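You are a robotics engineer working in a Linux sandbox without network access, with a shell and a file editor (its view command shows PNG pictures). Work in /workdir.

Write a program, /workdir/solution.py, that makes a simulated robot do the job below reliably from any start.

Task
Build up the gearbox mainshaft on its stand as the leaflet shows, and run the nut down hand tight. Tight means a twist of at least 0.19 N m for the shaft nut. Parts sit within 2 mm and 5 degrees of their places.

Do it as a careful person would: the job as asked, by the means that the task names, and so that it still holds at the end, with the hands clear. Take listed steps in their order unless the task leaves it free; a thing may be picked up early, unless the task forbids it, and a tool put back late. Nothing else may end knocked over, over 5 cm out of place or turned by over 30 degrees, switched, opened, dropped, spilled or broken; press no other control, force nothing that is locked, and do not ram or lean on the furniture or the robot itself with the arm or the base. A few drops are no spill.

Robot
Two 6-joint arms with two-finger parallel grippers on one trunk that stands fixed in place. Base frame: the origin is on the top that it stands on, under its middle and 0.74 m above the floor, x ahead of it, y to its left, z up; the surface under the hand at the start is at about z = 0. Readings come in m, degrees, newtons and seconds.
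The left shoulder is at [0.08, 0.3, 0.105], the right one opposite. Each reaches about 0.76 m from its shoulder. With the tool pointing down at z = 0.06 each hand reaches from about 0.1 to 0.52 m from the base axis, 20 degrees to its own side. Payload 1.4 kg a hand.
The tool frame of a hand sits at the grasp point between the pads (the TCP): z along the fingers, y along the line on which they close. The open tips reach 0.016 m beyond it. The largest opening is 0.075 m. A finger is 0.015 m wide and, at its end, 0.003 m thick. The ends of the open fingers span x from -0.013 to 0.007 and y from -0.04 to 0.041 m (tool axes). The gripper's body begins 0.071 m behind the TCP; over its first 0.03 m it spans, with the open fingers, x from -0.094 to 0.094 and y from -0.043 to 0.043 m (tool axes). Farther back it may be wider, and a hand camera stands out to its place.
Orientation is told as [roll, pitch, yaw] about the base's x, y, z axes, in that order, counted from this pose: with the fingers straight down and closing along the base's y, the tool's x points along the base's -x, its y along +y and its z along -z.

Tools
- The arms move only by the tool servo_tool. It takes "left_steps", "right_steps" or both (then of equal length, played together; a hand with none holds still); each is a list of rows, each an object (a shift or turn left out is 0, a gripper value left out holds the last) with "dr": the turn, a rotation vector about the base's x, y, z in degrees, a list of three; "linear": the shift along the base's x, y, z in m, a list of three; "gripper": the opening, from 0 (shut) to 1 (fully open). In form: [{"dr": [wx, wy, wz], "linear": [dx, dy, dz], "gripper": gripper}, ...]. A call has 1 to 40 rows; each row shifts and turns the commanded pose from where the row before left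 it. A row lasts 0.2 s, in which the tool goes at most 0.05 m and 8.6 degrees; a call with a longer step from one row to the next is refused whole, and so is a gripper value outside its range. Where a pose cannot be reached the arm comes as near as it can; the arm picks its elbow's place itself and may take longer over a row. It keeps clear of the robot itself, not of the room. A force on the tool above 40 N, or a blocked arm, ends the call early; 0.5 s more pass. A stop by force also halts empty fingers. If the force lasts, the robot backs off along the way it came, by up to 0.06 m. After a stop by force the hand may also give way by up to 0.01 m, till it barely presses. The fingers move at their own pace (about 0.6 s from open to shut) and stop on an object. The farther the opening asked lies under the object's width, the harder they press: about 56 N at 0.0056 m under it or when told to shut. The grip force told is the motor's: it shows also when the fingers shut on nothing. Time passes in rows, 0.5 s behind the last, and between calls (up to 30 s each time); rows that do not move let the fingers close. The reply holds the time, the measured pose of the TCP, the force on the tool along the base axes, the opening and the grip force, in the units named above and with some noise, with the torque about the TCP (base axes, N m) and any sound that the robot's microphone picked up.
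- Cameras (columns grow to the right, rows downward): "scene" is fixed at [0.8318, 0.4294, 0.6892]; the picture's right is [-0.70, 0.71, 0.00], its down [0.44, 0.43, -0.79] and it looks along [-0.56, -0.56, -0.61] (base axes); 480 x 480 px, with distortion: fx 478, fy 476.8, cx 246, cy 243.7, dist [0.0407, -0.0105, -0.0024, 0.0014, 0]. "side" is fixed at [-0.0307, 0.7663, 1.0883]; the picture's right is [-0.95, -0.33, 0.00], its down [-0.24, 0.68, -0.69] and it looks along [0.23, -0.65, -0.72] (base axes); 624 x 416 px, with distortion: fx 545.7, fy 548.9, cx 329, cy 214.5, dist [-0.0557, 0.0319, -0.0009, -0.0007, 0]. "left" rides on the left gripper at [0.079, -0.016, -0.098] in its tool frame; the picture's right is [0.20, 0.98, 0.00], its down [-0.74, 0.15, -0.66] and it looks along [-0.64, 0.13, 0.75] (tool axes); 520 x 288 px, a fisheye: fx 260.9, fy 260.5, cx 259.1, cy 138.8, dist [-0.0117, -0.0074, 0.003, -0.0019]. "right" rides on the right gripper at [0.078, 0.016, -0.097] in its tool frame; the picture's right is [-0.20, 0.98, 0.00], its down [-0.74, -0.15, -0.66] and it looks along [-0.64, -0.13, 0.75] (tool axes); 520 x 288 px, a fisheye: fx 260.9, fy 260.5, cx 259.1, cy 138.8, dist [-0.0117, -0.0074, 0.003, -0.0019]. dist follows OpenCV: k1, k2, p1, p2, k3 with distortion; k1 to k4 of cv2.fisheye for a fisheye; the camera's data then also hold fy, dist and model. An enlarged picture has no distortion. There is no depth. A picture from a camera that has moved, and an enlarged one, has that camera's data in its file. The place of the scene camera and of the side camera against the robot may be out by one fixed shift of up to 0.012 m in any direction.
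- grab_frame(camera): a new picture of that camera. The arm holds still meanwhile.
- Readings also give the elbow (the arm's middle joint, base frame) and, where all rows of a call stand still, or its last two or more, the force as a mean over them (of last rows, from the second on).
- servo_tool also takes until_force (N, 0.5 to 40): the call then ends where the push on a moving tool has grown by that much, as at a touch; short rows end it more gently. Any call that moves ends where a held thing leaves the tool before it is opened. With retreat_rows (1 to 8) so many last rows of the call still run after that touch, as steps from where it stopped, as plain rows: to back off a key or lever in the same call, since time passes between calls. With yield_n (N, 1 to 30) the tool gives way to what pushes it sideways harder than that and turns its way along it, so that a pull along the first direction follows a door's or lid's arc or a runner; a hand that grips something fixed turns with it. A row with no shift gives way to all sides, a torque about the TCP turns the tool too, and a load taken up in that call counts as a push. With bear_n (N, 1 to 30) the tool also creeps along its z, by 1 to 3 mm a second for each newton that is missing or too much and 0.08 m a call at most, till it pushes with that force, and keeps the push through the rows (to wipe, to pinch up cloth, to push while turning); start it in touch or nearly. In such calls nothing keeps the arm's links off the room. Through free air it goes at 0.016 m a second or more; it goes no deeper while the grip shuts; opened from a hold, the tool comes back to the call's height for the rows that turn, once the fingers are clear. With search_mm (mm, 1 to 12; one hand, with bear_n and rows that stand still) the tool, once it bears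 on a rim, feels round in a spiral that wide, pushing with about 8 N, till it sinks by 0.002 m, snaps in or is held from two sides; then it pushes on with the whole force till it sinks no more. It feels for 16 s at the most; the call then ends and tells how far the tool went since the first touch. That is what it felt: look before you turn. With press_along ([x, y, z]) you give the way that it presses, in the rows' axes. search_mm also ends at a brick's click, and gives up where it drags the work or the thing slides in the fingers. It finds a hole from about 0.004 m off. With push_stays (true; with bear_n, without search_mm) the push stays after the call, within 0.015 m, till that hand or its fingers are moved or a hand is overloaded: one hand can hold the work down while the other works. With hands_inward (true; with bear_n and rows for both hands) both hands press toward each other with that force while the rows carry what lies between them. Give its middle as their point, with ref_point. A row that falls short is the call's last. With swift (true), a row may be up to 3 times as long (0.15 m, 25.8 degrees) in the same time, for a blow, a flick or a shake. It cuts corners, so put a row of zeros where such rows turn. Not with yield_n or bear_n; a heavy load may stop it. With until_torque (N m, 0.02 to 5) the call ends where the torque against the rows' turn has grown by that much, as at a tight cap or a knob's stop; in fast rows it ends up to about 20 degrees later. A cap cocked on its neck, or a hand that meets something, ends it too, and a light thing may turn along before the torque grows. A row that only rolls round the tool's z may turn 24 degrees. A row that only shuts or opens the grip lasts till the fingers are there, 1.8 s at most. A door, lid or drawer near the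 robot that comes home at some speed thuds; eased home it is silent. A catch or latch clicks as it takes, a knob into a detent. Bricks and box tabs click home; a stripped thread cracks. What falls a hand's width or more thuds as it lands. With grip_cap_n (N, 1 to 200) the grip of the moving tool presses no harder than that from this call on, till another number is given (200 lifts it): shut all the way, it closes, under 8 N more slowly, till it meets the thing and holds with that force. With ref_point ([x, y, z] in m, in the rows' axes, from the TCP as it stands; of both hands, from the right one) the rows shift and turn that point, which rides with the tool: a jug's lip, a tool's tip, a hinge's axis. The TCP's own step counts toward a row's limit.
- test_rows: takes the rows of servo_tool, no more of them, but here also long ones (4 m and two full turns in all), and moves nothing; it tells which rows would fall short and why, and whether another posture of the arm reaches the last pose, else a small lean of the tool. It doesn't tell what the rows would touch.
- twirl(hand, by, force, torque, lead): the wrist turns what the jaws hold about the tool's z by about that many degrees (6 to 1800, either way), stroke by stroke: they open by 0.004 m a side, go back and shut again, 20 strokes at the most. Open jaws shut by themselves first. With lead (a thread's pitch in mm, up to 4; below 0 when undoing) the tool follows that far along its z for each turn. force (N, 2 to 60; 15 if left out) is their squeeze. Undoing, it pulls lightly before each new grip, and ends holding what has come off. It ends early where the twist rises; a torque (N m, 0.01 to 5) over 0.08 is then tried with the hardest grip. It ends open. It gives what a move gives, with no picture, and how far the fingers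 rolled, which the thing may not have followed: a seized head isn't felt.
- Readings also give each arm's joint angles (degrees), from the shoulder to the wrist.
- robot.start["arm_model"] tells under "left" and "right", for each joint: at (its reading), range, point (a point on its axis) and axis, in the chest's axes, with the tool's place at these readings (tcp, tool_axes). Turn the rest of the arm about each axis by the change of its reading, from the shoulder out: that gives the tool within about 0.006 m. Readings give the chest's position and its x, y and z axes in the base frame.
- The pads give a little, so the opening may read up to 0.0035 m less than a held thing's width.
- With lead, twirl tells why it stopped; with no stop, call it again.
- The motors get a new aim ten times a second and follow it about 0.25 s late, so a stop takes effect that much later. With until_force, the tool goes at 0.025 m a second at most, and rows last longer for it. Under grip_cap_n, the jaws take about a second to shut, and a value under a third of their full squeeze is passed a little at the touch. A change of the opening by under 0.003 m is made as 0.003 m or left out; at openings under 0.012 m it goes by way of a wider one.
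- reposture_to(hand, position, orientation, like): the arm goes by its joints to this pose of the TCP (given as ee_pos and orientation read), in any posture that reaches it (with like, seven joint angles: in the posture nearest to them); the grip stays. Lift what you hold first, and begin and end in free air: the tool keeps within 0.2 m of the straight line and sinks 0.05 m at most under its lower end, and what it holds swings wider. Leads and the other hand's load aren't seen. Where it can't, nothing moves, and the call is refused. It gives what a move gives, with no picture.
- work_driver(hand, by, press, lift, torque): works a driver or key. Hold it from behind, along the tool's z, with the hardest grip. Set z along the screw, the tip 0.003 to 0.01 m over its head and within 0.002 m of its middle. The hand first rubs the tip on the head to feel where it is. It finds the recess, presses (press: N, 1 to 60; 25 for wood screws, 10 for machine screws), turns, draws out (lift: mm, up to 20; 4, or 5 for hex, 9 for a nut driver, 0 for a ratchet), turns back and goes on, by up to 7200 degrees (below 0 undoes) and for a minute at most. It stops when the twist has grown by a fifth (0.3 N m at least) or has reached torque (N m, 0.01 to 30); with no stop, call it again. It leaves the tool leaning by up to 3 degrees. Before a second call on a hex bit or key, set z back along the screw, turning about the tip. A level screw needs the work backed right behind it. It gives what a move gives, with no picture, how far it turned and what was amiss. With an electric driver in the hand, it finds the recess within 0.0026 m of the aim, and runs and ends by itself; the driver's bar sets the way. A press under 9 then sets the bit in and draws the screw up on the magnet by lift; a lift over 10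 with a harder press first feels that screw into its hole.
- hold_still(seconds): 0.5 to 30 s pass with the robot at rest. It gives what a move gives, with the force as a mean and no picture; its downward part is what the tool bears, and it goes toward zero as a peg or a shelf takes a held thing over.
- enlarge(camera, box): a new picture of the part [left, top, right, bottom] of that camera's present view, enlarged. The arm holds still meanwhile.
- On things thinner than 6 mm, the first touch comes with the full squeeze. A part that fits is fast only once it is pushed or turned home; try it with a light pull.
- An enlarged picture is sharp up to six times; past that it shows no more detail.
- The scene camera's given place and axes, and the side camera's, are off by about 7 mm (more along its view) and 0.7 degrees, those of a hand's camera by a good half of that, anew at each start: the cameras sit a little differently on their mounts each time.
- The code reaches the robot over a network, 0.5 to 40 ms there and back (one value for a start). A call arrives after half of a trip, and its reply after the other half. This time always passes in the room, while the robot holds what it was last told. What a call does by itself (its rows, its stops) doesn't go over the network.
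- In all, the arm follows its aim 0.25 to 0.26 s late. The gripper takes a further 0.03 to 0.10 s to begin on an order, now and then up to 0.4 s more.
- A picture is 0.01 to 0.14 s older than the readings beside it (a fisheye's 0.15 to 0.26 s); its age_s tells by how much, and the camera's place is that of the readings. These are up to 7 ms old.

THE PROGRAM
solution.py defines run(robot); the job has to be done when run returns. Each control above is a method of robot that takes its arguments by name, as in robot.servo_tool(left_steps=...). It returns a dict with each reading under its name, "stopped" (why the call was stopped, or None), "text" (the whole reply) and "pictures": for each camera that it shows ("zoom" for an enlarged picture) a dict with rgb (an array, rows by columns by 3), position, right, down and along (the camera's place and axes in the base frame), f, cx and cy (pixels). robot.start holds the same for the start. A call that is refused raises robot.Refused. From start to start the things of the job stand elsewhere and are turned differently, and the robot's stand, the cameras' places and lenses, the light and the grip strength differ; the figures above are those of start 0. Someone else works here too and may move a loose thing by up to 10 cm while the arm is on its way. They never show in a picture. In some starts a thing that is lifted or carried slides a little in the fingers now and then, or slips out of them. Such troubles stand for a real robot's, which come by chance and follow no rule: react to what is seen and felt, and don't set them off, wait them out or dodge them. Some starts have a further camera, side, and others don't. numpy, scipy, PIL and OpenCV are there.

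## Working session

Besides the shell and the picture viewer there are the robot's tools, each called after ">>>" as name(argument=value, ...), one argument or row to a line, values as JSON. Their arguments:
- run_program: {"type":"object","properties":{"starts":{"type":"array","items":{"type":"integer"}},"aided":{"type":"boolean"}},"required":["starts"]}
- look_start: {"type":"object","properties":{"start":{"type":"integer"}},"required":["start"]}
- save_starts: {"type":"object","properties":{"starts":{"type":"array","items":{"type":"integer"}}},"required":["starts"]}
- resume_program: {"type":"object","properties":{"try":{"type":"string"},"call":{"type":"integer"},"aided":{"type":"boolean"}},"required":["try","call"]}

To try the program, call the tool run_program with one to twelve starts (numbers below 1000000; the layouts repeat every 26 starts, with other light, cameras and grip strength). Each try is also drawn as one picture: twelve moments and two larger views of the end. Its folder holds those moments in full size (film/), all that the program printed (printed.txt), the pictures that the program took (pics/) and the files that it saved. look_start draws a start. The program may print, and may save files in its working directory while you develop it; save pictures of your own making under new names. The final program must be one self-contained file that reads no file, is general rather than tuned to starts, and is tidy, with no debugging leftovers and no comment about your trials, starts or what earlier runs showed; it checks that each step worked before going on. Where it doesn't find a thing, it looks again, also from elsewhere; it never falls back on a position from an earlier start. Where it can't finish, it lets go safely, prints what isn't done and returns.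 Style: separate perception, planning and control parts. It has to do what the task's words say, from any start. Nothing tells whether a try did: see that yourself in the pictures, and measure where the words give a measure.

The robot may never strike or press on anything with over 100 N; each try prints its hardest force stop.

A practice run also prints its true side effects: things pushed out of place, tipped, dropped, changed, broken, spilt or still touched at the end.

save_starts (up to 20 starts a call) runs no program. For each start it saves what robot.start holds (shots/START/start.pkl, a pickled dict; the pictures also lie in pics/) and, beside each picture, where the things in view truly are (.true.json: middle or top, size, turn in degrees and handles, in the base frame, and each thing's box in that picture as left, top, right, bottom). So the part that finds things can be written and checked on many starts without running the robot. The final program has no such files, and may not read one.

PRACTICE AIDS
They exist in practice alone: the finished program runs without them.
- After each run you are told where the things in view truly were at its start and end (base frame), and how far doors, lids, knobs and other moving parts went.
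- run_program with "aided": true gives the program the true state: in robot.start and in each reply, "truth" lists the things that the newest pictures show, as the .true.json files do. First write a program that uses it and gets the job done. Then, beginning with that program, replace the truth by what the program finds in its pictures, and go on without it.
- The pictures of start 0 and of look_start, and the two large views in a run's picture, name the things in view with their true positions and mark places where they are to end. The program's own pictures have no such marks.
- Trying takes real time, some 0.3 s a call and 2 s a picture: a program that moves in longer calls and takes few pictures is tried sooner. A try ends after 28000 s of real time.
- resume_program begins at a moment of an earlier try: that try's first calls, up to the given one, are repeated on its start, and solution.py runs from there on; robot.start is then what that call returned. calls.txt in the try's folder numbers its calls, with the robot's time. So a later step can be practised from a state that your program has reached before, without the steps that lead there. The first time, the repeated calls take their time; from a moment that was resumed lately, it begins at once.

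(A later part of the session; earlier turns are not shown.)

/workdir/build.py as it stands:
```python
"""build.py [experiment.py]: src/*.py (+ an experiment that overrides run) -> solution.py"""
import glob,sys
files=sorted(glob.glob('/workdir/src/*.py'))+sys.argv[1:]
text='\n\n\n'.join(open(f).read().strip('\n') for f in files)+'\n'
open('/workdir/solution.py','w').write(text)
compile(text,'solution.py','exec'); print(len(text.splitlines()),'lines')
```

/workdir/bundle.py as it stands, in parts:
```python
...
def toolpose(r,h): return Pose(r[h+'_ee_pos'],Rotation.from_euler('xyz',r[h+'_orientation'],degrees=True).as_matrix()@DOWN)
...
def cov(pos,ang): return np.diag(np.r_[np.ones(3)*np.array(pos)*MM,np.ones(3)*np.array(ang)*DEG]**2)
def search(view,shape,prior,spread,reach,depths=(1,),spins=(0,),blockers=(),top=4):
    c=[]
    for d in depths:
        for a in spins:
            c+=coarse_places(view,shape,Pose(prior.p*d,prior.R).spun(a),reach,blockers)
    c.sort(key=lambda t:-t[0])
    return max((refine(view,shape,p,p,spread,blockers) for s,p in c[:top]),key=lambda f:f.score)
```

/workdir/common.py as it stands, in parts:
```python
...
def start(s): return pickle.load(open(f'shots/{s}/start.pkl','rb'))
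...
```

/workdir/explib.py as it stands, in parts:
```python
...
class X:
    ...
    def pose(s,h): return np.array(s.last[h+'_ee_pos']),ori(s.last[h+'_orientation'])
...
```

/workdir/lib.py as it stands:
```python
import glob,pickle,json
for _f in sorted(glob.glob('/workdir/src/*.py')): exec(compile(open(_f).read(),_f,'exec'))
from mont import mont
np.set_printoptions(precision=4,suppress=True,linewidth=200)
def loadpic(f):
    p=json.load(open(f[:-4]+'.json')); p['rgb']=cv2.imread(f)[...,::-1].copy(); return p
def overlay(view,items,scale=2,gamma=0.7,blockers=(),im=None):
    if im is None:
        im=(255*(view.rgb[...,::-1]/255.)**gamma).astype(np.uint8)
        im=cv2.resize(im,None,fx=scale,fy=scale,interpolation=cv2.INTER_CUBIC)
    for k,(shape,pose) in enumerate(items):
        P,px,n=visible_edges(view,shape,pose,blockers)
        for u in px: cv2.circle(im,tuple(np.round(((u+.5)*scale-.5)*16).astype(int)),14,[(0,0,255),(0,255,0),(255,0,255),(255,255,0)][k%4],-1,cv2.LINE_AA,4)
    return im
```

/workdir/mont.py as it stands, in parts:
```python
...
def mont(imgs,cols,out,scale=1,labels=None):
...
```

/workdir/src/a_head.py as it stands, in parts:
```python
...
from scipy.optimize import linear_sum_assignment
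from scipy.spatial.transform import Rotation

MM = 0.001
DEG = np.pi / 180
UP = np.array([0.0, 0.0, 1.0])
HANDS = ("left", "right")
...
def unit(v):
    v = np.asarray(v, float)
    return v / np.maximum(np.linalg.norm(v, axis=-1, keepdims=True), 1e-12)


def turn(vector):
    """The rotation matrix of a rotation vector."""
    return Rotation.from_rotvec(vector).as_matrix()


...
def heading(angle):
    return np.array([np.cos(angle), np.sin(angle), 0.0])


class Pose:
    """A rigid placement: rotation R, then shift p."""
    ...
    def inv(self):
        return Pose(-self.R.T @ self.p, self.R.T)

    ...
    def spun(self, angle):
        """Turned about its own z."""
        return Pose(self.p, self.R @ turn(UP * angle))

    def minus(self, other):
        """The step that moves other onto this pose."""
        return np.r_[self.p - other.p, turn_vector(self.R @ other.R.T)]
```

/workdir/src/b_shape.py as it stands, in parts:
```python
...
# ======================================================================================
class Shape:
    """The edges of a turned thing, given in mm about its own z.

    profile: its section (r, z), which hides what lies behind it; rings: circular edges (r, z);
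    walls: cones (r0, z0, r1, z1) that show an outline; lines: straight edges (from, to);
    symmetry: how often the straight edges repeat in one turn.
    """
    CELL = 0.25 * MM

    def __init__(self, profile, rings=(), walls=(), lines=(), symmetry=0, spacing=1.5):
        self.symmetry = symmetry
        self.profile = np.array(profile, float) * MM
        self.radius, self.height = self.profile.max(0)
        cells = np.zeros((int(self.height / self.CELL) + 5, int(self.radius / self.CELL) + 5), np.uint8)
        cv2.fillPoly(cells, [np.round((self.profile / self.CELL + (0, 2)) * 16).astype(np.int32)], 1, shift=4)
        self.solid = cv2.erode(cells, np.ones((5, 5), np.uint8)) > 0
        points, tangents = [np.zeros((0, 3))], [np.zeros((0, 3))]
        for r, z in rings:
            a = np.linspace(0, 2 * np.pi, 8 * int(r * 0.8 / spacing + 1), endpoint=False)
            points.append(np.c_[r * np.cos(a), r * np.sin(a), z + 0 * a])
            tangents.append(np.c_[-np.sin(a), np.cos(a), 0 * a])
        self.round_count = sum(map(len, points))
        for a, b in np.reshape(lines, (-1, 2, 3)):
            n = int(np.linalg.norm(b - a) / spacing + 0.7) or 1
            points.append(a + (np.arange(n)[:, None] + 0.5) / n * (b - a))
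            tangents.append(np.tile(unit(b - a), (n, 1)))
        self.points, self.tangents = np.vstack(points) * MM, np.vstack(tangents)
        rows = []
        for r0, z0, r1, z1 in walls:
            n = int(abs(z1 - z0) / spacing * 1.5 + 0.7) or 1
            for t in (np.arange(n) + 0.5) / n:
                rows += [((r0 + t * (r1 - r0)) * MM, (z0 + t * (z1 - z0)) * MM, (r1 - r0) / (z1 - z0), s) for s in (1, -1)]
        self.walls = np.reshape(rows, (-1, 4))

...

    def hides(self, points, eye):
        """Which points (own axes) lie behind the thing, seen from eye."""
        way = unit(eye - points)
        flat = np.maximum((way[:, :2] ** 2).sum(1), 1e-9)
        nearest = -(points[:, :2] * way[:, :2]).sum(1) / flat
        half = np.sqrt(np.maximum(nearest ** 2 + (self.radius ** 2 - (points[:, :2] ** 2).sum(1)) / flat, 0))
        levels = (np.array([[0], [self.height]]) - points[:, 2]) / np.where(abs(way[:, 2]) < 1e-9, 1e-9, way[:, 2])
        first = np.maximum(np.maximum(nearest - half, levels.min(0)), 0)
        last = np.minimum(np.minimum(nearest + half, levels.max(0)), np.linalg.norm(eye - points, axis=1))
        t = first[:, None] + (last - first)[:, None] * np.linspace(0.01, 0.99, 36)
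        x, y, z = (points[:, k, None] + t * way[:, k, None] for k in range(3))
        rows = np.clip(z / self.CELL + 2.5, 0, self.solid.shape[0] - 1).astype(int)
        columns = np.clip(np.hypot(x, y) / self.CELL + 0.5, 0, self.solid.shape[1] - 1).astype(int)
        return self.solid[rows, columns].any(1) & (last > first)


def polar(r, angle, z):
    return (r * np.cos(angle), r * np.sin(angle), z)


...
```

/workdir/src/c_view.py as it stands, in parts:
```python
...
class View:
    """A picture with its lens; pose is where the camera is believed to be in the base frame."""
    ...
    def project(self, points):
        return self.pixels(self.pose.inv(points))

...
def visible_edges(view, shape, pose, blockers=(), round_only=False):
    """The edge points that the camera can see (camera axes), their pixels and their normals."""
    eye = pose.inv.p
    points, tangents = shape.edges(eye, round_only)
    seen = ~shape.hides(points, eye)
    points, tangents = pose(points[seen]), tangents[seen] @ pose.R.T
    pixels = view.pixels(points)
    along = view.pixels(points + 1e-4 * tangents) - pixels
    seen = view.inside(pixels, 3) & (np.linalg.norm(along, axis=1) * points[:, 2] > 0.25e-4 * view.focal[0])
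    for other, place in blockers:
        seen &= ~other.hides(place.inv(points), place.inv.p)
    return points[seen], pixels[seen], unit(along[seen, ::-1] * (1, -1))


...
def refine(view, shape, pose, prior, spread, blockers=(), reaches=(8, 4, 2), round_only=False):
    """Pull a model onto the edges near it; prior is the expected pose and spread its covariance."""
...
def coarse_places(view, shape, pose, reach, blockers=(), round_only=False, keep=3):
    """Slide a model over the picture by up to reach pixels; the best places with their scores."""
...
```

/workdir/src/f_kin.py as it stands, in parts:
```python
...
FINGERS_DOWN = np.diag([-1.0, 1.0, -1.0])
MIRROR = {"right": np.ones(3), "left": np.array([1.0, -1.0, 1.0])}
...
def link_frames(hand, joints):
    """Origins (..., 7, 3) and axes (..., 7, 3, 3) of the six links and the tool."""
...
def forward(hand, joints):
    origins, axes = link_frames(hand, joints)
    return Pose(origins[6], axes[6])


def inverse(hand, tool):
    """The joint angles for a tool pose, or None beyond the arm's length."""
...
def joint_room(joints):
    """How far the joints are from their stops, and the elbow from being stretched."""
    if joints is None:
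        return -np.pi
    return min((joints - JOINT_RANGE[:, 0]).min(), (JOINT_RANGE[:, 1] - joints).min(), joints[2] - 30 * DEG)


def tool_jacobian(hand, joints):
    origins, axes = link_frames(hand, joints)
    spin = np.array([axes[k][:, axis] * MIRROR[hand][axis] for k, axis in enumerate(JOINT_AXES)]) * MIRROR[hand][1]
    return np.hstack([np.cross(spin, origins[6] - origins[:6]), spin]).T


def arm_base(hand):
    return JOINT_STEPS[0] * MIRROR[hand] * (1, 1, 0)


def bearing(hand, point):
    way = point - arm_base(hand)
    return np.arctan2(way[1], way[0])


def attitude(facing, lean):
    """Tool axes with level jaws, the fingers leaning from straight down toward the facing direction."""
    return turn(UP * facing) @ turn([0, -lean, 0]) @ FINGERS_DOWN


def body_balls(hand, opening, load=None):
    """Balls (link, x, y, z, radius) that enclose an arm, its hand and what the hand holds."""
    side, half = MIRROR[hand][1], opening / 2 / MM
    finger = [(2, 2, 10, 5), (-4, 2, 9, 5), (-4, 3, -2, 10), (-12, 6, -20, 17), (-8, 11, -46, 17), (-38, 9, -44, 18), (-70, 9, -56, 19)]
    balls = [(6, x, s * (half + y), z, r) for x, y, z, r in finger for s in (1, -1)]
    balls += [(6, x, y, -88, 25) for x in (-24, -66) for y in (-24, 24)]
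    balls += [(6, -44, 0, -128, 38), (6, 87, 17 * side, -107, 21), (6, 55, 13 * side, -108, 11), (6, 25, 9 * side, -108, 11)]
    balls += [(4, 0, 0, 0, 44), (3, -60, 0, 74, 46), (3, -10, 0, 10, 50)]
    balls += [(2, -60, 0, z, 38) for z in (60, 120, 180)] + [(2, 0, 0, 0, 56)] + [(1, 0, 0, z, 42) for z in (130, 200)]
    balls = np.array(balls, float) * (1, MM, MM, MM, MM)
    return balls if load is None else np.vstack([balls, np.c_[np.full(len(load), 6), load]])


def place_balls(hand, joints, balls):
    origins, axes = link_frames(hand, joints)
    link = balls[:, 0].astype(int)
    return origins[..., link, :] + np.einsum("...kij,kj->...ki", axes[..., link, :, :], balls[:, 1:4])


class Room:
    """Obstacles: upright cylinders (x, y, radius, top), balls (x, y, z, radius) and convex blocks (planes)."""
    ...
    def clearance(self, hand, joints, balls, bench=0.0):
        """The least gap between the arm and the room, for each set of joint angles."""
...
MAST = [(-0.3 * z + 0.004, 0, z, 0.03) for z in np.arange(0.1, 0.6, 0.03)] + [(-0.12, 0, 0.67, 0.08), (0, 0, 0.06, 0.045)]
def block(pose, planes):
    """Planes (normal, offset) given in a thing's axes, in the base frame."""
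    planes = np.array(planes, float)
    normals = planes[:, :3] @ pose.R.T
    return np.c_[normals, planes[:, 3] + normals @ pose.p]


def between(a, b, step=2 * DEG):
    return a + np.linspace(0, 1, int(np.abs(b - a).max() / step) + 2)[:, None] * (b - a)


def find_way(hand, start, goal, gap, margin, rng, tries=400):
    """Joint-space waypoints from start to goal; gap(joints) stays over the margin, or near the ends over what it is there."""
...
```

View /workdir/v/a.png

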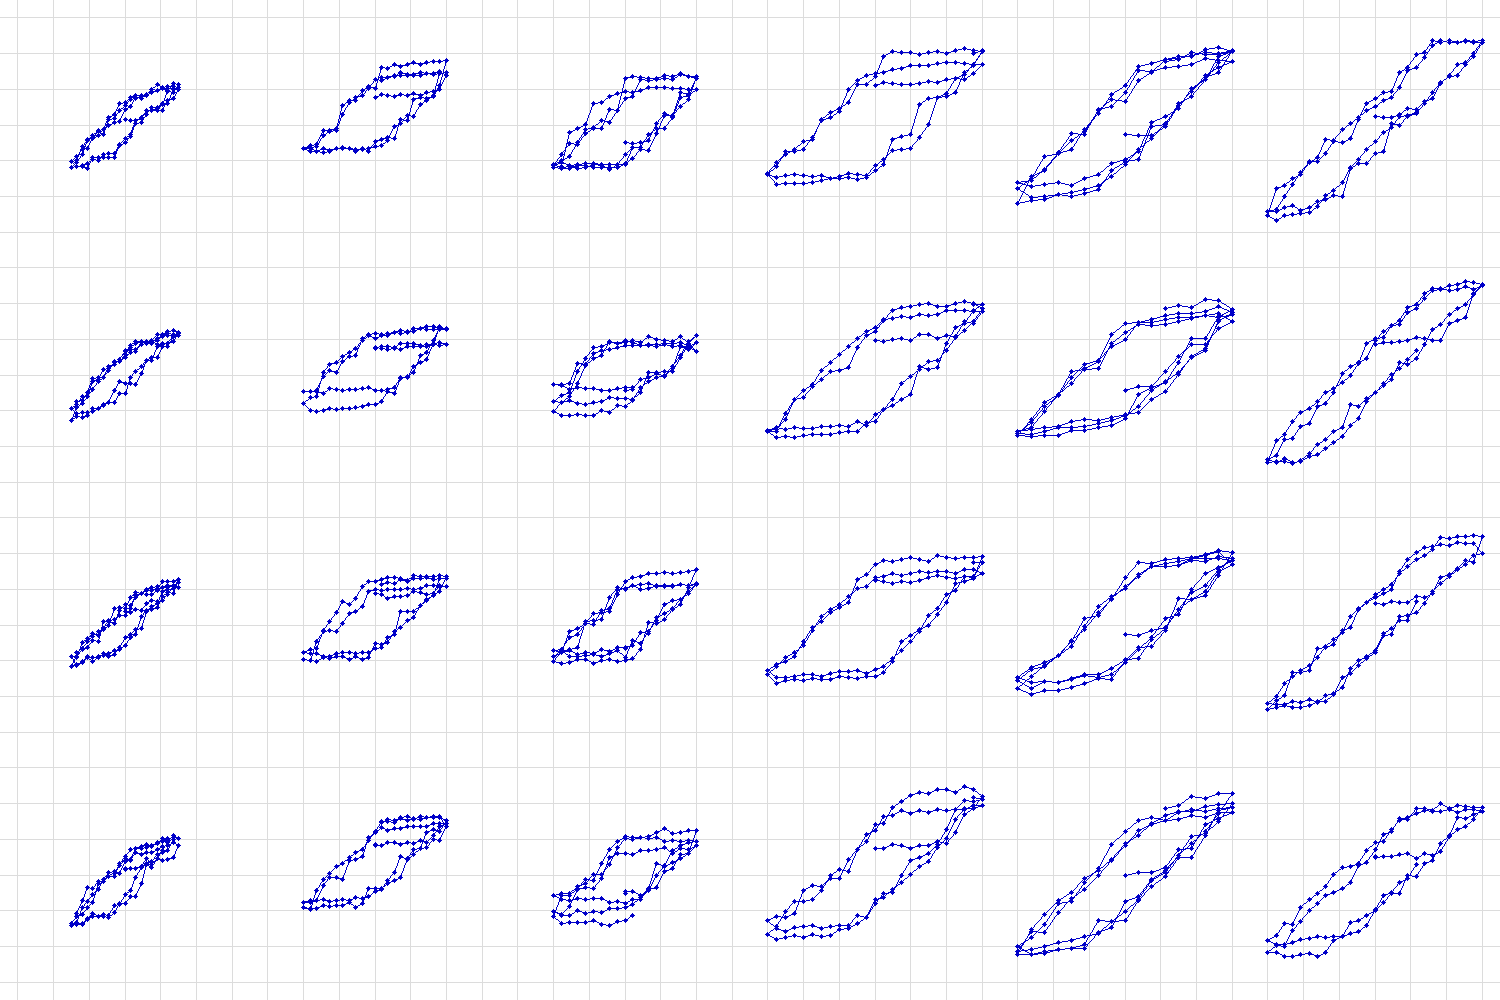

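```bash
cd /workdir && python3 - <<'EOF'
import re
s=open('src/f_kin.py').read()
s=s.replace("balls += [(6, -44, 0, -128, 38), (6, 87, 17 * side, -107, 21), (6, 55, 13 * side, -108, 11), (6, 25, 9 * side, -108, 11)]","balls += [(6, -44, 0, -130, 42), (6, 87, 17 * side, -111, 22), (6, 55, 13 * side, -120, 13), (6, 25, 9 * side, -124, 13)]")
open('src/f_kin.py','w').write(s)
EOF
cat > src/h_arm.py <<'EOF'
# ======================================================================================
# Control: the arms
# ======================================================================================
class Trouble(Exception):
    """A step did not work."""


class Rig:
    """The robot and its newest readings."""

    def __init__(self, robot):
        self.robot, self.reading = robot, robot.start
        self.rng = np.random.default_rng(0)

    def call(self, control, **arguments):
        try:
            reply = getattr(self.robot, control)(**arguments)
        except self.robot.Refused as refusal:
            raise Trouble(f"{control} was refused: {refusal}") from None
        if "left_ee_pos" in reply:
            self.reading = reply
        return reply


class Arm:
    """One arm, moved in its joints, with the lead that its friction and sag ask for."""
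    PLAY = np.array([0.35, 0.95, 1.05, 1.2, 1.1, 0.8]) * DEG
    SAG = np.array([-0.1, 0.1, -0.35, 0.0, 0.0, -0.15]) * DEG

    def __init__(self, rig, hand):
        self.rig, self.hand = rig, hand
        self.command = self.read_pose
        self.play, self.sag = self.PLAY.copy(), self.SAG.copy()
        self.sense = np.zeros(6)

    def read(self, name):
        return self.rig.reading[f"{self.hand}_{name}"]

    @property
    def read_pose(self):
        return Pose(self.read("ee_pos"), Rotation.from_euler("xyz", self.read("orientation"), degrees=True).as_matrix() @ FINGERS_DOWN)

    @property
    def joints(self):
        return inverse(self.hand, self.read_pose)

    @property
    def aim(self):
        return inverse(self.hand, self.command)

    @property
    def width(self):
        return self.read("width")

    def rows(self, aims, pace):
        """Rows through these joint aims, and the commanded pose after each."""
        rows, poses, last = [], [self.command], self.aim
        for aim in aims:
            tools = link_frames(self.hand, between(last, aim))[0][:, 6]
            length = np.linalg.norm(np.diff(tools, axis=0), axis=1).max() * (len(tools) - 1)
            turning = np.linalg.norm(tool_jacobian(self.hand, (last + aim) / 2)[3:] @ (aim - last))
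            count = int(max(length / 0.04, turning / (6.5 * DEG), np.abs(aim - last).max() / (7 * DEG)) / pace) + 1
            for k in range(1, count + 1):
                poses.append(forward(self.hand, last + (aim - last) * k / count))
                step = poses[-1].minus(poses[-2])
                rows.append({"linear": step[:3].tolist(), "dr": (step[3:] / DEG).tolist()})
            last = aim
        return rows, poses[1:]

    def run(self, aims, pace=1.0, rest=0, check=False, **options):
        """Play joint aims; returns why the robot stopped, if it did."""
        rows, poses = self.rows(aims, pace)
        rows, poses = rows + [{"linear": [0, 0, 0]}] * rest, poses + poses[-1:] * rest
        before = self.joints
        for first in range(0, len(rows), 40):
            steps = {f"{self.hand}_steps": rows[first:first + 40]}
            if check and "fall short" in self.rig.call("test_rows", **steps)["text"]:
                raise Trouble(f"the {self.hand} arm cannot go that way")
            reply = self.rig.call("servo_tool", **steps, **options)
            if reply["stopped"] or "out of reach" in reply["text"]:
                self.command = self.read_pose
                return reply["stopped"] or "out of reach"
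            self.command = poses[first:first + 40][-1]
        moved = self.joints - before
        self.sense = np.where(abs(moved) > 0.15 * DEG, np.sign(moved), self.sense)
        return None

    def learn_friction(self, moving, far):
        """Update sag and play from how far the joints that just moved trail their aims."""
        miss = np.where(moving, self.aim - self.joints - self.sag - self.play * self.sense, 0)
        self.sag += miss * (0.4 if far else 0.25)
        self.play = np.clip(self.play + 0.08 * miss * self.sense, 0.5 * self.PLAY, 1.8 * self.PLAY)

    def travel(self, way, pace=1.0):
        """Through free air along joint waypoints."""
        way = [self.joints] + list(way)
        sense = np.sign(way[-1] - way[-2])
        far = abs(way[-1] - way[-2]) > 2.5 * DEG
        lead = self.sag + np.where(far, 0.75, 0.5) * self.play * sense
        stop = self.run(way[1:-1] + [way[-1] + lead], pace, rest=1, check=True)
        if stop:
            raise Trouble(f"the {self.hand} arm was stopped on its way ({stop})")
        self.sense = np.where(far, sense, self.sense)
        self.learn_friction(far, True)

    def settle(self, goal, weights=(1, 1, 1), tolerance=0.4 * MM, angle=0.6 * DEG, point=(0, 0, 0), rounds=10):
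        """Creep to the goal joints until a point of the tool is within the tolerance and its axes within the angle."""
        jacobian = tool_jacobian(self.hand, goal)
        jacobian[:3] += np.cross(jacobian[3:].T, forward(self.hand, goal).R @ point).T
        scaled = jacobian * np.r_[np.array(weights) / tolerance, np.full(3, 1 / angle)][:, None]
        stuck = np.zeros(6)
        for _ in range(rounds):
            now = self.joints
            error = scaled @ (goal - now)
            if np.linalg.norm(error[:3]) < 1 and np.linalg.norm(error[3:]) < 1:
                return True
            step = cheapest_step(scaled, error, self.sense)
            sense = np.sign(step)
            onward = self.aim + 0.85 * step + sense * stuck
            back = now + self.sag + 0.8 * self.play * sense + 0.7 * step
            aim = np.where(sense == 0, self.aim, np.where(sense == self.sense, onward, back))
            aim = np.where(sense * (aim - onward) < 0, onward, aim)
            if self.run([aim]):
                return False
            self.sense = np.where(sense == 0, self.sense, sense)
            moved = (self.joints - now) * sense
            stuck = np.where((sense != 0) & (moved < 0.3 * abs(step)), 0.12 * self.PLAY, 0)
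            self.learn_friction((sense != 0) & (moved > 0.15 * DEG), False)
        return False


def cheapest_step(scaled, error, sense):
    """The joint step that best removes a scaled error, moving few joints and reversing fewer."""
    best, doubt = (np.inf, np.zeros(6)), np.linalg.norm(scaled, axis=0) * DEG
    for chosen in itertools.product((False, True), repeat=6):
        chosen, step = np.array(chosen), np.zeros(6)
        if chosen.any():
            A = scaled[:, chosen]
            step[chosen] = np.linalg.solve(A.T @ A + np.diag((0.2 * doubt[chosen] / DEG) ** 2) * 0.25, A.T @ error)
            jitter = np.where(np.sign(step) == sense, 0.06, 0.13) * doubt * Arm.PLAY / DEG * chosen
            cost = ((error - scaled @ step) ** 2).sum() + (jitter ** 2).sum()
            best = min(best, (cost, step), key=lambda pair: pair[0])
    return best[1]
EOF
cat > x/stand.py <<'EOF'
import pickle
STANDS={(0.244,0.272):(0.30,0.005),(0.143,0.182):(0.297,-0.098),(0.259,0.209):(0.304,-0.086)}
def nominal(h):
    s=1 if h=='right' else -1
    R=np.array([[-s*0.2030,0.9792,0],[-0.7378,-s*0.1530,-0.6574],[-0.6438,-s*0.1335,0.7535]]).T
    return Pose([0.0786,s*0.01635,-0.0985],Rotation.from_matrix(R).as_matrix())
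def run(robot):
    rig=Rig(robot); T={t['name']:t for t in robot.start['truth']}
    w=T['thrust washer']['centre']; S=np.r_[min(STANDS.items(),key=lambda kv:np.hypot(kv[0][0]-w[0],kv[0][1]-w[1]))[1],0]
    lf=T['leaflet']; LP=Pose([*lf['centre'][:2],0],turn(UP*lf['yaw']*DEG))
    leaf=block(LP,[(1,0,0,.215),(-1,0,0,.215),(0,1,0,.1),(0,0,1,.27),(0,-.885,.467,.088)])
    cyl=[(*t['centre'][:2],t['size'][0]/2,t['centre'][2]+t['size'][2]/2) for t in robot.start['truth'] if t['size'][0]<.1]+[(*S[:2],.02,.162),(*S[:2],.035,.05),(*S[:2],.085,.015)]
    arms={h:Arm(rig,h) for h in HANDS}; out=[]; rng=np.random.default_rng(1); fing={}
    def go(h,q):
        o=arms['left' if h=='right' else 'right']; ob=body_balls(o.hand,.075)
        room=Room(cyl+[(*arm_base(o.hand)[:2],.06,.16)],np.vstack([MAST,np.c_[place_balls(o.hand,o.joints,ob),ob[:,4]]]),[leaf]); b=body_balls(h,.075)
        gap=lambda q:room.clearance(h,q,b)
        if gap(q)<.025: return False
        way=find_way(h,arms[h].joints,q,gap,.035,rig.rng)
        if way is None: print('no way'); return False
        try: arms[h].travel(way[1:])
        except Trouble as e: print(e); return False
        return True
    park={h:inverse(h,Pose(arm_base(h)+heading(-.9*MIRROR[h][1])*.27+UP*.2,attitude(-.9*MIRROR[h][1],25*DEG))) for h in HANDS}
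    for h in HANDS: go(h,park[h])
    for h in HANDS:
        a=arms[h]; fing[h]=(a.width,robot.enlarge(camera=h,box=[130,50,390,288])['pictures']['zoom'])
        n=0; stats=[]
        for k in range(20000):
            if n>=(28 if np.linalg.norm(S-arm_base(h))<.42 else 12): break
            az=bearing(h,S)+rng.uniform(-.9,.9); r=rng.uniform(.12,.46)
            P=Pose(arm_base(h)+heading(az)*r+UP*rng.uniform(.05,.3),attitude(az+rng.uniform(-1.2,1.2),rng.uniform(-15,45)*DEG)@turn([rng.uniform(-.3,.3),0,0]))
            q=inverse(h,P)
            if joint_room(q)<6*DEG: continue
            c=(P@nominal(h)).inv(np.array([S,S+UP*.16])); u=np.arctan2(c[:,:2],c[:,2:])/DEG; d=np.linalg.norm(c[0])
            if d>.36 or abs(u[:,0]).max()>30 or u[:,1].min()<-24 or u[:,1].max()>22 or u[0,1]>0: continue
            if not go(h,q): continue
            e0=forward(h,q).minus(a.read_pose); t0=rig.reading['t']
            ok=a.settle(q,(1,1,.4)); e=forward(h,q).minus(a.read_pose)
            stats.append((np.linalg.norm(e0[:2])/MM,np.linalg.norm(e[:2])/MM,np.linalg.norm(e[3:])/DEG,(rig.reading['t']-t0)/.72,ok))
            n+=1
            f=robot.grab_frame(camera=h)['pictures'][h]; v=View(f); px=v.project(np.array([S+heading(t)*.085 for t in np.arange(8)*np.pi/4]+[S+UP*.16]))
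            lo,hi=np.maximum(px.min(0)-14,0),np.minimum(px.max(0)+14,v.size)
            z=robot.enlarge(camera=h,box=[int(x) for x in (*lo,*hi)])['pictures']['zoom']
            out.append((h,{k:v for k,v in rig.reading.items() if k!='pictures'},a.sense.copy(),a.aim,f,z))
        print(h,n,np.round(np.mean(stats,0),2),np.round(np.max(stats,0),2),(a.play/DEG).round(2),(a.sag/DEG).round(2))
        go(h,park[h])
    pickle.dump((S,fing,out),open('stand.pkl','wb'))
EOF
python3 build.py x/stand.py
```

```text
703 lines
```

>>> run_program(
  starts=[1,3,8],
  aided=true,
)

```text
start 1: the program ran to its end; ended at 474 s after 629 calls; force stops 0; side effects: none; picture: runs/009_start1/film.png
truly, at the start (base frame, m): thrust washer middle [0.244, 0.272, 0.019], turned -114.0 degrees; large needle bearing middle [0.097, -0.115, 0.014], turned -39.0 degrees; large gear middle [0.13, -0.001, 0.014], turned 38.0 degrees; synchro ring middle [0.209, 0.195, 0.02], turned -114.0 degrees; synchro hub middle [0.354, -0.161, 0.008], turned 88.0 degrees; selector sleeve middle [0.382, 0.086, 0.012], turned 53.0 degrees; synchro ring middle [0.174, 0.118, 0.02], turned -114.0 degrees; small needle bearing middle [0.274, -0.137, 0.013], turned -97.0 degrees; small gear middle [0.277, -0.275, 0.013], turned -65.0 degrees; spacer middle [0.466, -0.265, 0.006], turned -123.0 degrees; ball bearing middle [0.164, -0.206, 0.007], turned 2.0 degrees; shaft nut middle [0.34, 0.256, 0.008], turned -38.0 degrees; parts board middle [0.209, 0.195, 0.008], turned -114.0 degrees; leaflet middle [0.552, 0.095, 0.133], turned -88.0 degrees
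truly, at the end (base frame, m): thrust washer middle [0.244, 0.272, 0.019], turned -114.0 degrees; large needle bearing middle [0.097, -0.115, 0.014], turned -39.0 degrees; large gear middle [0.13, -0.001, 0.014], turned 38.0 degrees; synchro ring middle [0.209, 0.195, 0.02], turned -114.0 degrees; synchro hub middle [0.354, -0.161, 0.008], turned 88.0 degrees; selector sleeve middle [0.382, 0.086, 0.012], turned 53.0 degrees; synchro ring middle [0.174, 0.118, 0.02], turned -114.0 degrees; small needle bearing middle [0.274, -0.137, 0.013], turned -97.0 degrees; small gear middle [0.277, -0.275, 0.013], turned -65.0 degrees; spacer middle [0.466, -0.265, 0.006], turned -123.0 degrees; ball bearing middle [0.164, -0.206, 0.007], turned 2.0 degrees; shaft nut middle [0.34, 0.256, 0.008], turned -38.0 degrees; parts board middle [0.209, 0.195, 0.008], turned -114.0 degrees
left 28 [2.06 0.47 0.61 6.9  0.54] [ 5.26  2.81  1.62 10.83  1.  ] [0.3  0.77 1.02 1.23 1.11 0.77] [ 0.15 -0.24 -0.52  0.3  -0.01  0.28]
right 28 [2.18 0.46 0.54 7.79 0.39] [ 4.6   1.84  1.62 10.97  1.  ] [0.26 0.8  1.11 1.3  1.39 0.82] [-0.56 -0.17 -0.41  0.28 -0.25 -0.63]

start 3: the program ran to its end; ended at 313 s after 426 calls; force stops 0; side effects: none; picture: runs/009_start3/film.png
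truly, at the start (base frame, m): thrust washer middle [0.143, 0.182, 0.019], turned -58.0 degrees; large needle bearing middle [0.44, -0.184, 0.014], turned 103.0 degrees; large gear middle [0.436, 0.337, 0.014], turned 103.0 degrees; synchro ring middle [0.188, 0.11, 0.02], turned -58.0 degrees; synchro hub middle [0.338, 0.095, 0.008], turned -54.0 degrees; selector sleeve middle [0.483, 0.21, 0.012], turned -93.0 degrees; synchro ring middle [0.233, 0.037, 0.02], turned -58.0 degrees; small needle bearing middle [0.168, -0.207, 0.013], turned -87.0 degrees; small gear middle [0.225, -0.351, 0.013], turned -59.0 degrees; spacer middle [0.324, -0.287, 0.006], turned -122.0 degrees; ball bearing middle [0.175, -0.104, 0.007], turned 159.0 degrees; shaft nut middle [0.364, 0.216, 0.008], turned -150.0 degrees; leaflet middle [0.594, -0.071, 0.133], turned -93.0 degrees; parts board middle [0.188, 0.11, 0.008], turned -58.0 degrees
truly, at the end (base frame, m): thrust washer middle [0.143, 0.182, 0.019], turned -58.0 degrees; large needle bearing middle [0.44, -0.184, 0.014], turned 103.0 degrees; large gear middle [0.436, 0.337, 0.014], turned 103.0 degrees; synchro ring middle [0.188, 0.11, 0.02], turned -58.0 degrees; synchro hub middle [0.338, 0.095, 0.008], turned -54.0 degrees; selector sleeve middle [0.483, 0.21, 0.012], turned -93.0 degrees; synchro ring middle [0.233, 0.037, 0.02], turned -58.0 degrees; small needle bearing middle [0.168, -0.207, 0.013], turned -87.0 degrees; small gear middle [0.225, -0.351, 0.013], turned -59.0 degrees; spacer middle [0.324, -0.287, 0.006], turned -122.0 degrees; ball bearing middle [0.175, -0.104, 0.007], turned 159.0 degrees; shaft nut middle [0.364, 0.216, 0.008], turned -150.0 degrees; parts board middle [0.188, 0.11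, 0.008], turned -58.0 degrees
left 12 [2.53 0.5  0.44 7.22 0.58] [ 4.96  1.51  0.69 10.28  1.  ] [0.29 1.12 1.02 1.46 1.11 0.78] [ 0.04 -0.18 -0.31  0.14  0.09  0.13]
right 28 [2.2  0.39 0.49 6.27 0.64] [ 5.53  1.32  1.14 10.56  1.  ] [0.3  0.65 1.16 1.54 1.25 0.85] [-0.15  0.16 -0.37  0.18  0.08 -0.2 ]

start 8: the program ran to its end; ended at 316 s after 444 calls; force stops 0; side effects: none; picture: runs/009_start8/film.png
truly, at the start (base frame, m): thrust washer middle [0.259, 0.209, 0.019], turned -69.0 degrees; large needle bearing middle [0.133, -0.353, 0.014], turned 138.0 degrees; large gear middle [0.424, 0.188, 0.014], turned 165.0 degrees; synchro ring middle [0.289, 0.13, 0.02], turned -69.0 degrees; synchro hub middle [0.333, -0.221, 0.008], turned -124.0 degrees; selector sleeve middle [0.429, -0.005, 0.012], turned -112.0 degrees; synchro ring middle [0.319, 0.05, 0.02], turned -69.0 degrees; small needle bearing middle [0.118, -0.152, 0.013], turned 36.0 degrees; small gear middle [0.344, -0.343, 0.013], turned -115.0 degrees; spacer middle [0.241, -0.279, 0.006], turned 78.0 degrees; ball bearing middle [0.44, -0.448, 0.007], turned 46.0 degrees; shaft nut middle [0.18, 0.329, 0.008], turned 20.0 degrees; parts board middle [0.289, 0.13, 0.008], turned -69.0 degrees; leaflet middle [0.618, -0.104, 0.133], turned -100.0 degrees
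truly, at the end (base frame, m): thrust washer middle [0.259, 0.209, 0.019], turned -69.0 degrees; large needle bearing middle [0.133, -0.353, 0.014], turned 138.0 degrees; large gear middle [0.424, 0.188, 0.014], turned 165.0 degrees; synchro ring middle [0.289, 0.13, 0.02], turned -69.0 degrees; synchro hub middle [0.333, -0.221, 0.008], turned -124.0 degrees; selector sleeve middle [0.429, -0.005, 0.012], turned -112.0 degrees; synchro ring middle [0.319, 0.05, 0.02], turned -69.0 degrees; small needle bearing middle [0.118, -0.152, 0.013], turned 36.0 degrees; small gear middle [0.344, -0.343, 0.013], turned -115.0 degrees; spacer middle [0.241, -0.279, 0.006], turned 78.0 degrees; ball bearing middle [0.44, -0.448, 0.007], turned 46.0 degrees; shaft nut middle [0.18, 0.329, 0.008], turned 20.0 degrees; parts board middle [0.289, 0.13, 0.008], turned -69.0 degrees
left 12 [2.09 0.56 0.53 7.74 0.42] [ 6.46  1.68  0.83 10.42  1.  ] [0.3  1.04 1.   1.15 1.28 0.91] [ 0.13 -0.22 -0.1  -0.16  0.09 -0.11]
right 28 [2.18 0.38 0.47 6.56 0.61] [ 4.95  1.22  1.02 10.28  1.  ] [0.35 0.72 1.08 1.08 0.96 1.  ] [-0.07 -0.08 -0.39  0.25  0.05 -0.06]
```

```bash
cd /workdir && cat > t9.py <<'EOF'
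from bundle import *
ims=[]
for s in (1,3,8):
    S,fing,out=pickle.load(open(f'runs/009_start{s}/stand.pkl','rb'))
    for o in out[-28::9]: ims.append(cv2.resize(o[5]['rgb'][::-1,::-1,::-1],None,fx=.75,fy=.75,interpolation=cv2.INTER_AREA)); print(o[5]['rgb'].shape,round(o[5]['f']),end='; ')
mont(ims,4,'v/a.png')
EOF
python3 t9.py
```

```text
(520, 520, 3) 482; (520, 520, 3) 595; (520, 520, 3) 527; (520, 520, 3) 643; (520, 520, 3) 532; (520, 520, 3) 596; (520, 520, 3) 619; (520, 520, 3) 471; (520, 520, 3) 438; (520, 520, 3) 568; (520, 520, 3) 588; (520, 520, 3) 563; 
```

View /workdir/v/a.png

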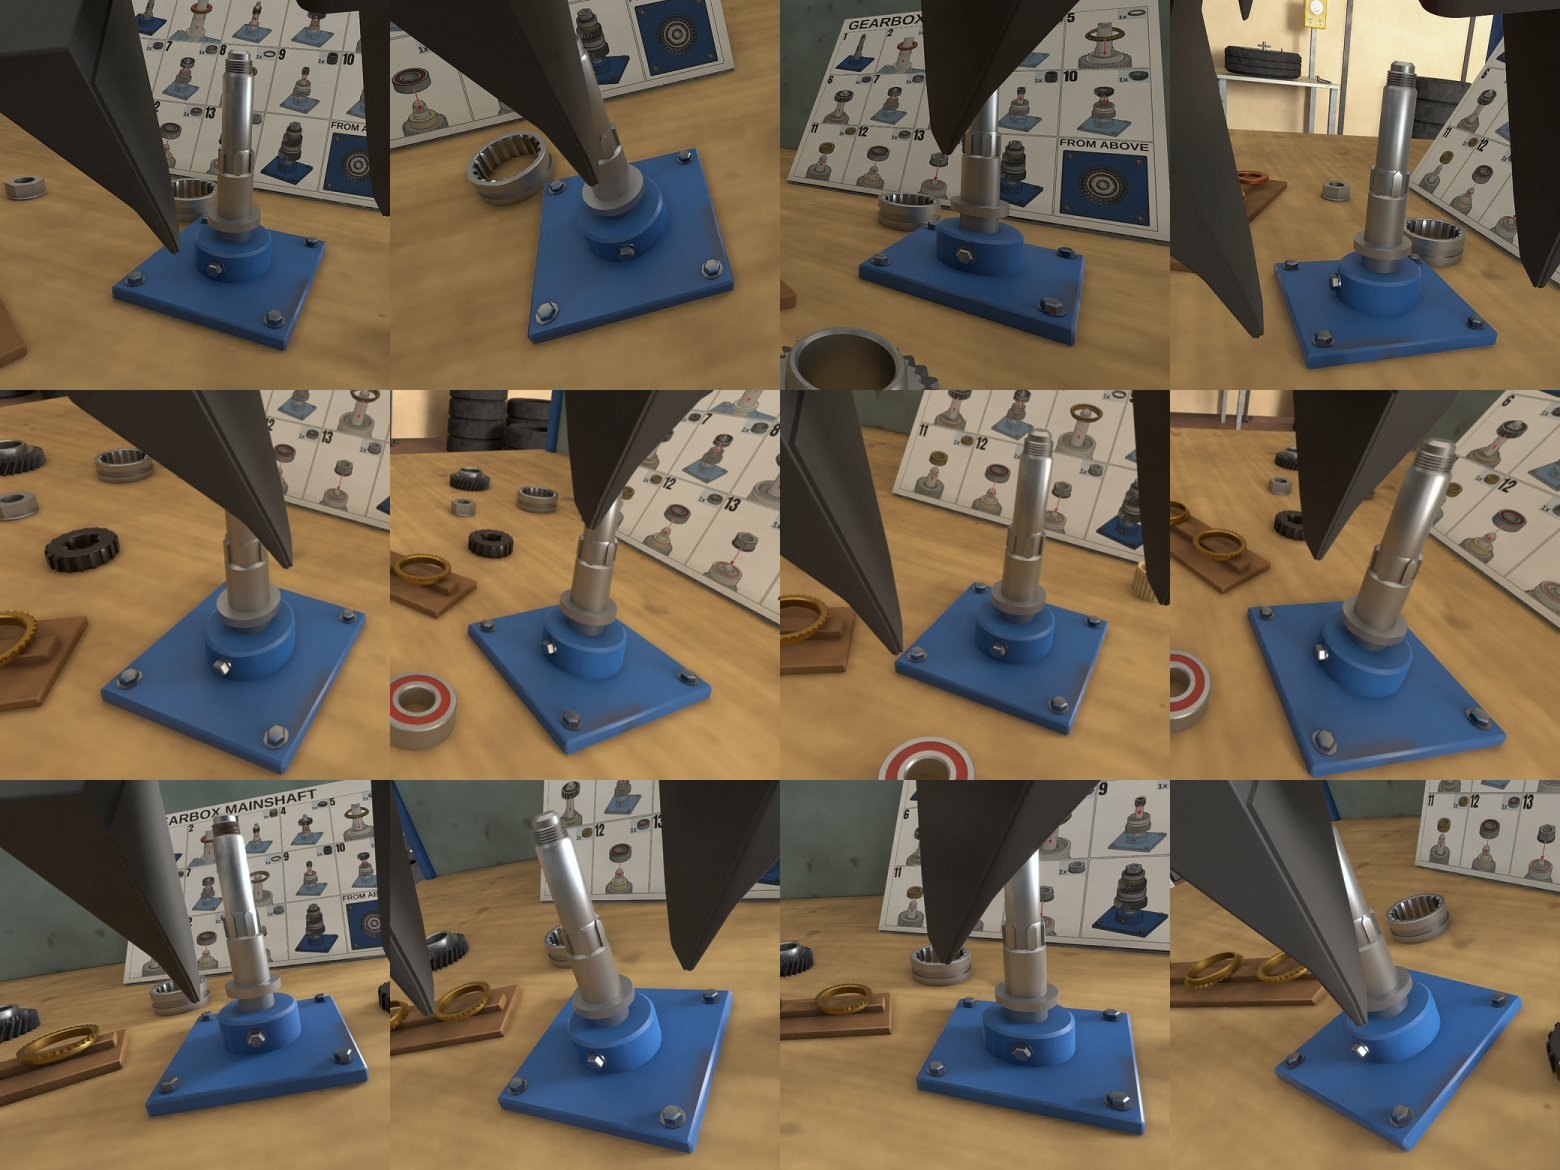

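```bash
cd /workdir && python3 - <<'EOF'
s=open('src/b_shape.py').read()
a=s.index('class Shape:'); b=s.index('        points, tangents = [np.zeros((0, 3))]')
s=s[:a]+'''class Shape:
    """The edges of a thing, given in mm about its own z.

    profile: the section (r, z) of its turned body; hulls: the corners of its other, convex pieces;
    rings: circular edges (r, z); walls: cones (r0, z0, r1, z1) that show an outline;
    lines: straight edges (from, to); symmetry: how often the straight edges repeat in one turn.
    """
    CELL, BORDER = 0.25 * MM, 2 * MM

    def __init__(self, profile=(), rings=(), walls=(), lines=(), hulls=(), symmetry=0, spacing=1.5):
        self.symmetry = symmetry
        self.hulls = [ConvexHull(np.array(corners) * MM).equations for corners in hulls]
        self.profile = np.reshape(profile, (-1, 2)) * MM
        self.radius, self.height = self.profile.max(0, initial=0)
        if len(profile):
            cells = np.zeros((int((self.height + 2 * self.BORDER) / self.CELL), int((self.radius + self.BORDER) / self.CELL)), np.uint8)
            cv2.fillPoly(cells, [np.round((self.profile + (0, self.BORDER)) / self.CELL * 16).astype(np.int32)], 1, shift=4)
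            self.depth = (cv2.distanceTransform(cells, cv2.DIST_L2, 3) - cv2.distanceTransform(1 - cells, cv2.DIST_L2, 3)) * self.CELL
'''+s[b:]
a=s.index('    def hides('); b=s.index('def polar(')
s=s[:a]+'''    def hides(self, points, eye, margin=-0.6 * MM):
        """Which points (own axes) lie behind the thing, grown by the margin, seen from eye."""
        hidden = np.zeros(len(points), bool)
        for planes in self.hulls:
            here, there = points @ planes[:, :3].T + planes[:, 3] - margin, planes[:, :3] @ eye + planes[:, 3] - margin
            crossing = here / np.where(abs(here - there) < 1e-12, 1e-12, here - there)
            hidden |= np.where(there < here, crossing, 0).max(1).clip(0) < np.where(there >= here, crossing, 1).min(1).clip(None, 1)
        if not self.radius:
            return hidden
        way = unit(eye - points)
        flat = np.maximum((way[:, :2] ** 2).sum(1), 1e-9)
        nearest = -(points[:, :2] * way[:, :2]).sum(1) / flat
        half = np.sqrt(np.maximum(nearest ** 2 + ((self.radius + margin) ** 2 - (points[:, :2] ** 2).sum(1)) / flat, 0))
        levels = (np.array([[-margin], [self.height + margin]]) - points[:, 2]) / np.where(abs(way[:, 2]) < 1e-9, 1e-9, way[:, 2])
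        first = np.maximum(np.maximum(nearest - half, levels.min(0)), 0)
        last = np.minimum(np.minimum(nearest + half, levels.max(0)), np.linalg.norm(eye - points, axis=1))
        near = np.flatnonzero(last > first)
        t = first[near, None] + (last - first)[near, None] * np.linspace(0.01, 0.99, 36)
        x, y, z = (points[near, k, None] + t * way[near, k, None] for k in range(3))
        rows = np.clip((z + self.BORDER) / self.CELL + 0.5, 0, self.depth.shape[0] - 1).astype(int)
        columns = np.clip(np.hypot(x, y) / self.CELL + 0.5, 0, self.depth.shape[1] - 1).astype(int)
        hidden[near] |= (self.depth[rows, columns] > -margin).any(1)
        return hidden


'''+s[b:]
s+='''

def cuboid(x, y, z):
    """The corners of a box from its three ranges."""
    return list(itertools.product(x, y, z))


def finger_shape(opening):
    """The two fingers and the gripper's body in the tool's axes."""
    lines, hulls = [], [cuboid((-92, 6), (-48, 48), (-110, -66))]
    for side in (1, -1):
        def at(x, y, z):
            return np.array([x, side * (y + opening / MM / 2), z])
        heel, back, toe = at(-6.82, -0.28, 12.71), at(-43.98, 1.58, -30), at(6.15, -0.28, 13.6)
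        tip, knee, root = at(6.15, 2.18, 15.5), at(6.19, 7.24, -13.3), at(6.35, 18.28, -40)
        for a, b, first, last in ((heel, back, 0.05, 1), (tip, knee, 0.08, 0.92), (knee, root, 0.08, 1), (heel, toe, 0.2, 0.8)):
            lines.append((a + (b - a) * first, a + (b - a) * last))
        lines.append((at(6.15, 0.3, 13.6), at(6.15, 2.2, 13.6)))
        waist = [knee, at(6.2, -0.3, -13.3), at(-29.5, 0.8, -13.3), at(-29.5, 5, -13.3)]
        hulls.append(waist + [heel, toe, tip, at(-6.82, 2.2, 13)])
        hulls.append(waist + [at(6.5, 30, -68), at(6.5, -0.3, -68), at(-77, 3, -68), at(-77, 25, -68)])
    return Shape(lines=lines, hulls=hulls, spacing=1.0)
'''
open('src/b_shape.py','w').write(s)
s=open('src/a_head.py').read()
s=s.replace("from scipy.spatial.transform","from scipy.spatial import ConvexHull\nfrom scipy.spatial.transform")
open('src/a_head.py','w').write(s)
s=open('src/c_view.py').read()
s=s.replace("other.hides(place.inv(points), place.inv.p)","other.hides(place.inv(points), place.inv.p, 0.6 * MM)")
open('src/c_view.py','w').write(s)
EOF
cat >> bundle.py <<'EOF'
def mount_fit(h,width,pic):
    v=View(pic); f=search(v,finger_shape(width),nominal(h).inv,cov(3,.3),28,depths=np.arange(.9,1.11,.02))
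    C=cov(3,.3); C[2,2]+=(3.5*MM)**2
    f=refine(v,finger_shape(width),f.pose,nominal(h).inv,C,reaches=(4,2,2))
    return f.pose.inv,f.score
EOF
cat > t10.py <<'EOF'
from bundle import *
def make(p,extra=0):
    a,t=p['half'],p['thick']; c=[(a,a),(-a,a),(-a,-a),(a,-a)]; L=[]
    for k in range(4):
        u,v=np.array(c[k]),np.array(c[(k+1)%4]); u,v=u+(v-u)*.04,v+(u-v)*.04
        L+=[((*u*(p['tophalf']/a),t),(*v*(p['tophalf']/a),t)),((*u,p['foot']),(*v,p['foot']))]
    prof=[(0,0),(p['rb'],0),(p['rb'],p['zb']),(p['rl'],p['zb']),(p['rl'],p['zc0']),(p['rc'],p['zc0']),(p['rc'],p['zc']),(p['rj'],p['zc']),(p['rj'],p['zj']),(10,p['zj']+1),(10,p['zp']),(p['rt'],p['zp']+2),(p['rt'],p['zt']),(p['rn'],p['zt']),(p['rn'],p['zn']),(p['re'],p['ze']),(0,p['ze'])]
    rings=[(p['rb'],t),(p['rb']-.4,p['zb']-.4),(p['rc'],p['zc0']),(p['rc'],p['zc']),(p['rj'],p['zc']),(p['rj'],p['zj']),(p['rl'],p['zb']),(10,p['zp']),(p['re'],p['ze'])]
    walls=[(p['rb'],t+2,p['rb'],p['zb']-3),(p['rl'],p['zb']+1,p['rl'],p['zc0']),(p['rc'],p['zc0']+1,p['rc'],p['zc']-1),(p['rj'],p['zc']+1,p['rj'],p['zj']-1),(p['rp'],99,p['rp'],p['zp']-1),(p['rt'],p['zp']+3,p['rt'],p['zt']-1),(p['rn'],p['zt']+1,p['rn'],p['zn'])]
    return Shape(prof,rings,walls,L,[cuboid((-a,a),(-a,a),(0,t))],spacing=2)
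par=dict(half=60,tophalf=59.6,thick=8,foot=0.3,rb=28,zb=32,rl=14,zc0=42,rc=19,zc=48,rj=12.5,zj=80,zp=145,rt=8.7,zt=154,rn=7.4,zn=158,re=5.5,ze=160,rp=10)
if __name__=='__main__':
  sh=make(par); ims=[]; R={}
  for s in (1,3,8):
    S,fing,out=pickle.load(open(f'runs/009_start{s}/stand.pkl','rb'))
    M={h:mount_fit(h,*fing[h]) for h in HANDS}; print({h:((M[h][0].minus(nominal(h))[:3]/MM).round(1),round(M[h][1],2)) for h in HANDS})
    yaws=np.arange(0,90,6)*DEG; res=[]
    for h,r,sense,aim,f,z in out:
        v=View(z); cam=toolpose(r,h)@M[h][0]; bl=[(finger_shape(r[h+'_width']),M[h][0].inv)]
        prior=cam.inv@Pose(S); c=[]
        for a in yaws:
            for d in (.95,1,1.05): c+=[(sc,p,a) for sc,p in coarse_places(v,sh,Pose(prior.p*d,prior.R).spun(a),70,bl,keep=1)]
        c.sort(key=lambda t:-t[0])
        fit=max((refine(v,sh,p,p,cov(10,3),bl,(16,12,8,6,4,3)) for sc,p,a in c[:4]),key=lambda f:f.score)
        W=cam@fit.pose
        if len(yaws)>3: yaws=W.yaw+np.array([-3,3])*DEG
        res.append((h,r,sense,aim,z,fit,bl))
    print(s,np.round([x[5].score for x in res],2)); R[s]=(M,res)
    ims+=[overlay(View(x[4]),[(sh,x[5].pose)],1,1,x[6])[::-1,::-1] for x in res[-20::10]]
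  pickle.dump(R,open('standfit.pkl','wb')); mont(ims,3,'v/a.png')
EOF
time python3 t10.py
```

```text
{'left': (array([ 3.7,  1.6, -2.4]), 0.89), 'right': (array([-4.3,  1.3,  0.9]), 0.84)}
1 [0.53 0.52 0.49 0.59 0.51 0.51 0.55 0.58 0.58 0.52 0.49 0.57 0.58 0.53 0.58 0.55 0.54 0.5  0.52 0.53 0.56 0.49 0.55 0.65 0.53 0.54 0.57 0.48 0.52 0.52 0.46 0.56 0.53 0.61 0.57 0.51 0.56 0.66 0.55
 0.5  0.54 0.57 0.58 0.58 0.62 0.55 0.49 0.56 0.59 0.61 0.53 0.56 0.66 0.55 0.55 0.56]
{'left': (array([0.1, 0.8, 1.6]), 0.87), 'right': (array([-4.2,  1.2, -1. ]), 0.85)}
3 [0.52 0.53 0.53 0.57 0.51 0.54 0.57 0.56 0.49 0.59 0.53 0.59 0.61 0.56 0.52 0.59 0.53 0.55 0.56 0.57 0.57 0.57 0.51 0.49 0.54 0.58 0.57 0.59 0.48 0.56 0.57 0.61 0.59 0.6  0.54 0.53 0.61 0.61 0.62
 0.55]
{'left': (array([ 2.4,  2.9, -0.3]), 0.89), 'right': (array([-4.8, -0.1,  7.3]), 0.82)}
8 [0.57 0.59 0.56 0.58 0.54 0.6  0.58 0.53 0.58 0.47 0.59 0.6  0.55 0.22 0.52 0.56 0.61 0.48 0.51 0.55 0.22 0.52 0.11 0.56 0.49 0.32 0.55 0.6  0.55 0.54 0.23 0.57 0.59 0.57 0.55 0.58 0.16 0.2  0.61
 0.61]
real	0m28.615s
user	0m28.933s
sys	0m0.927s
```

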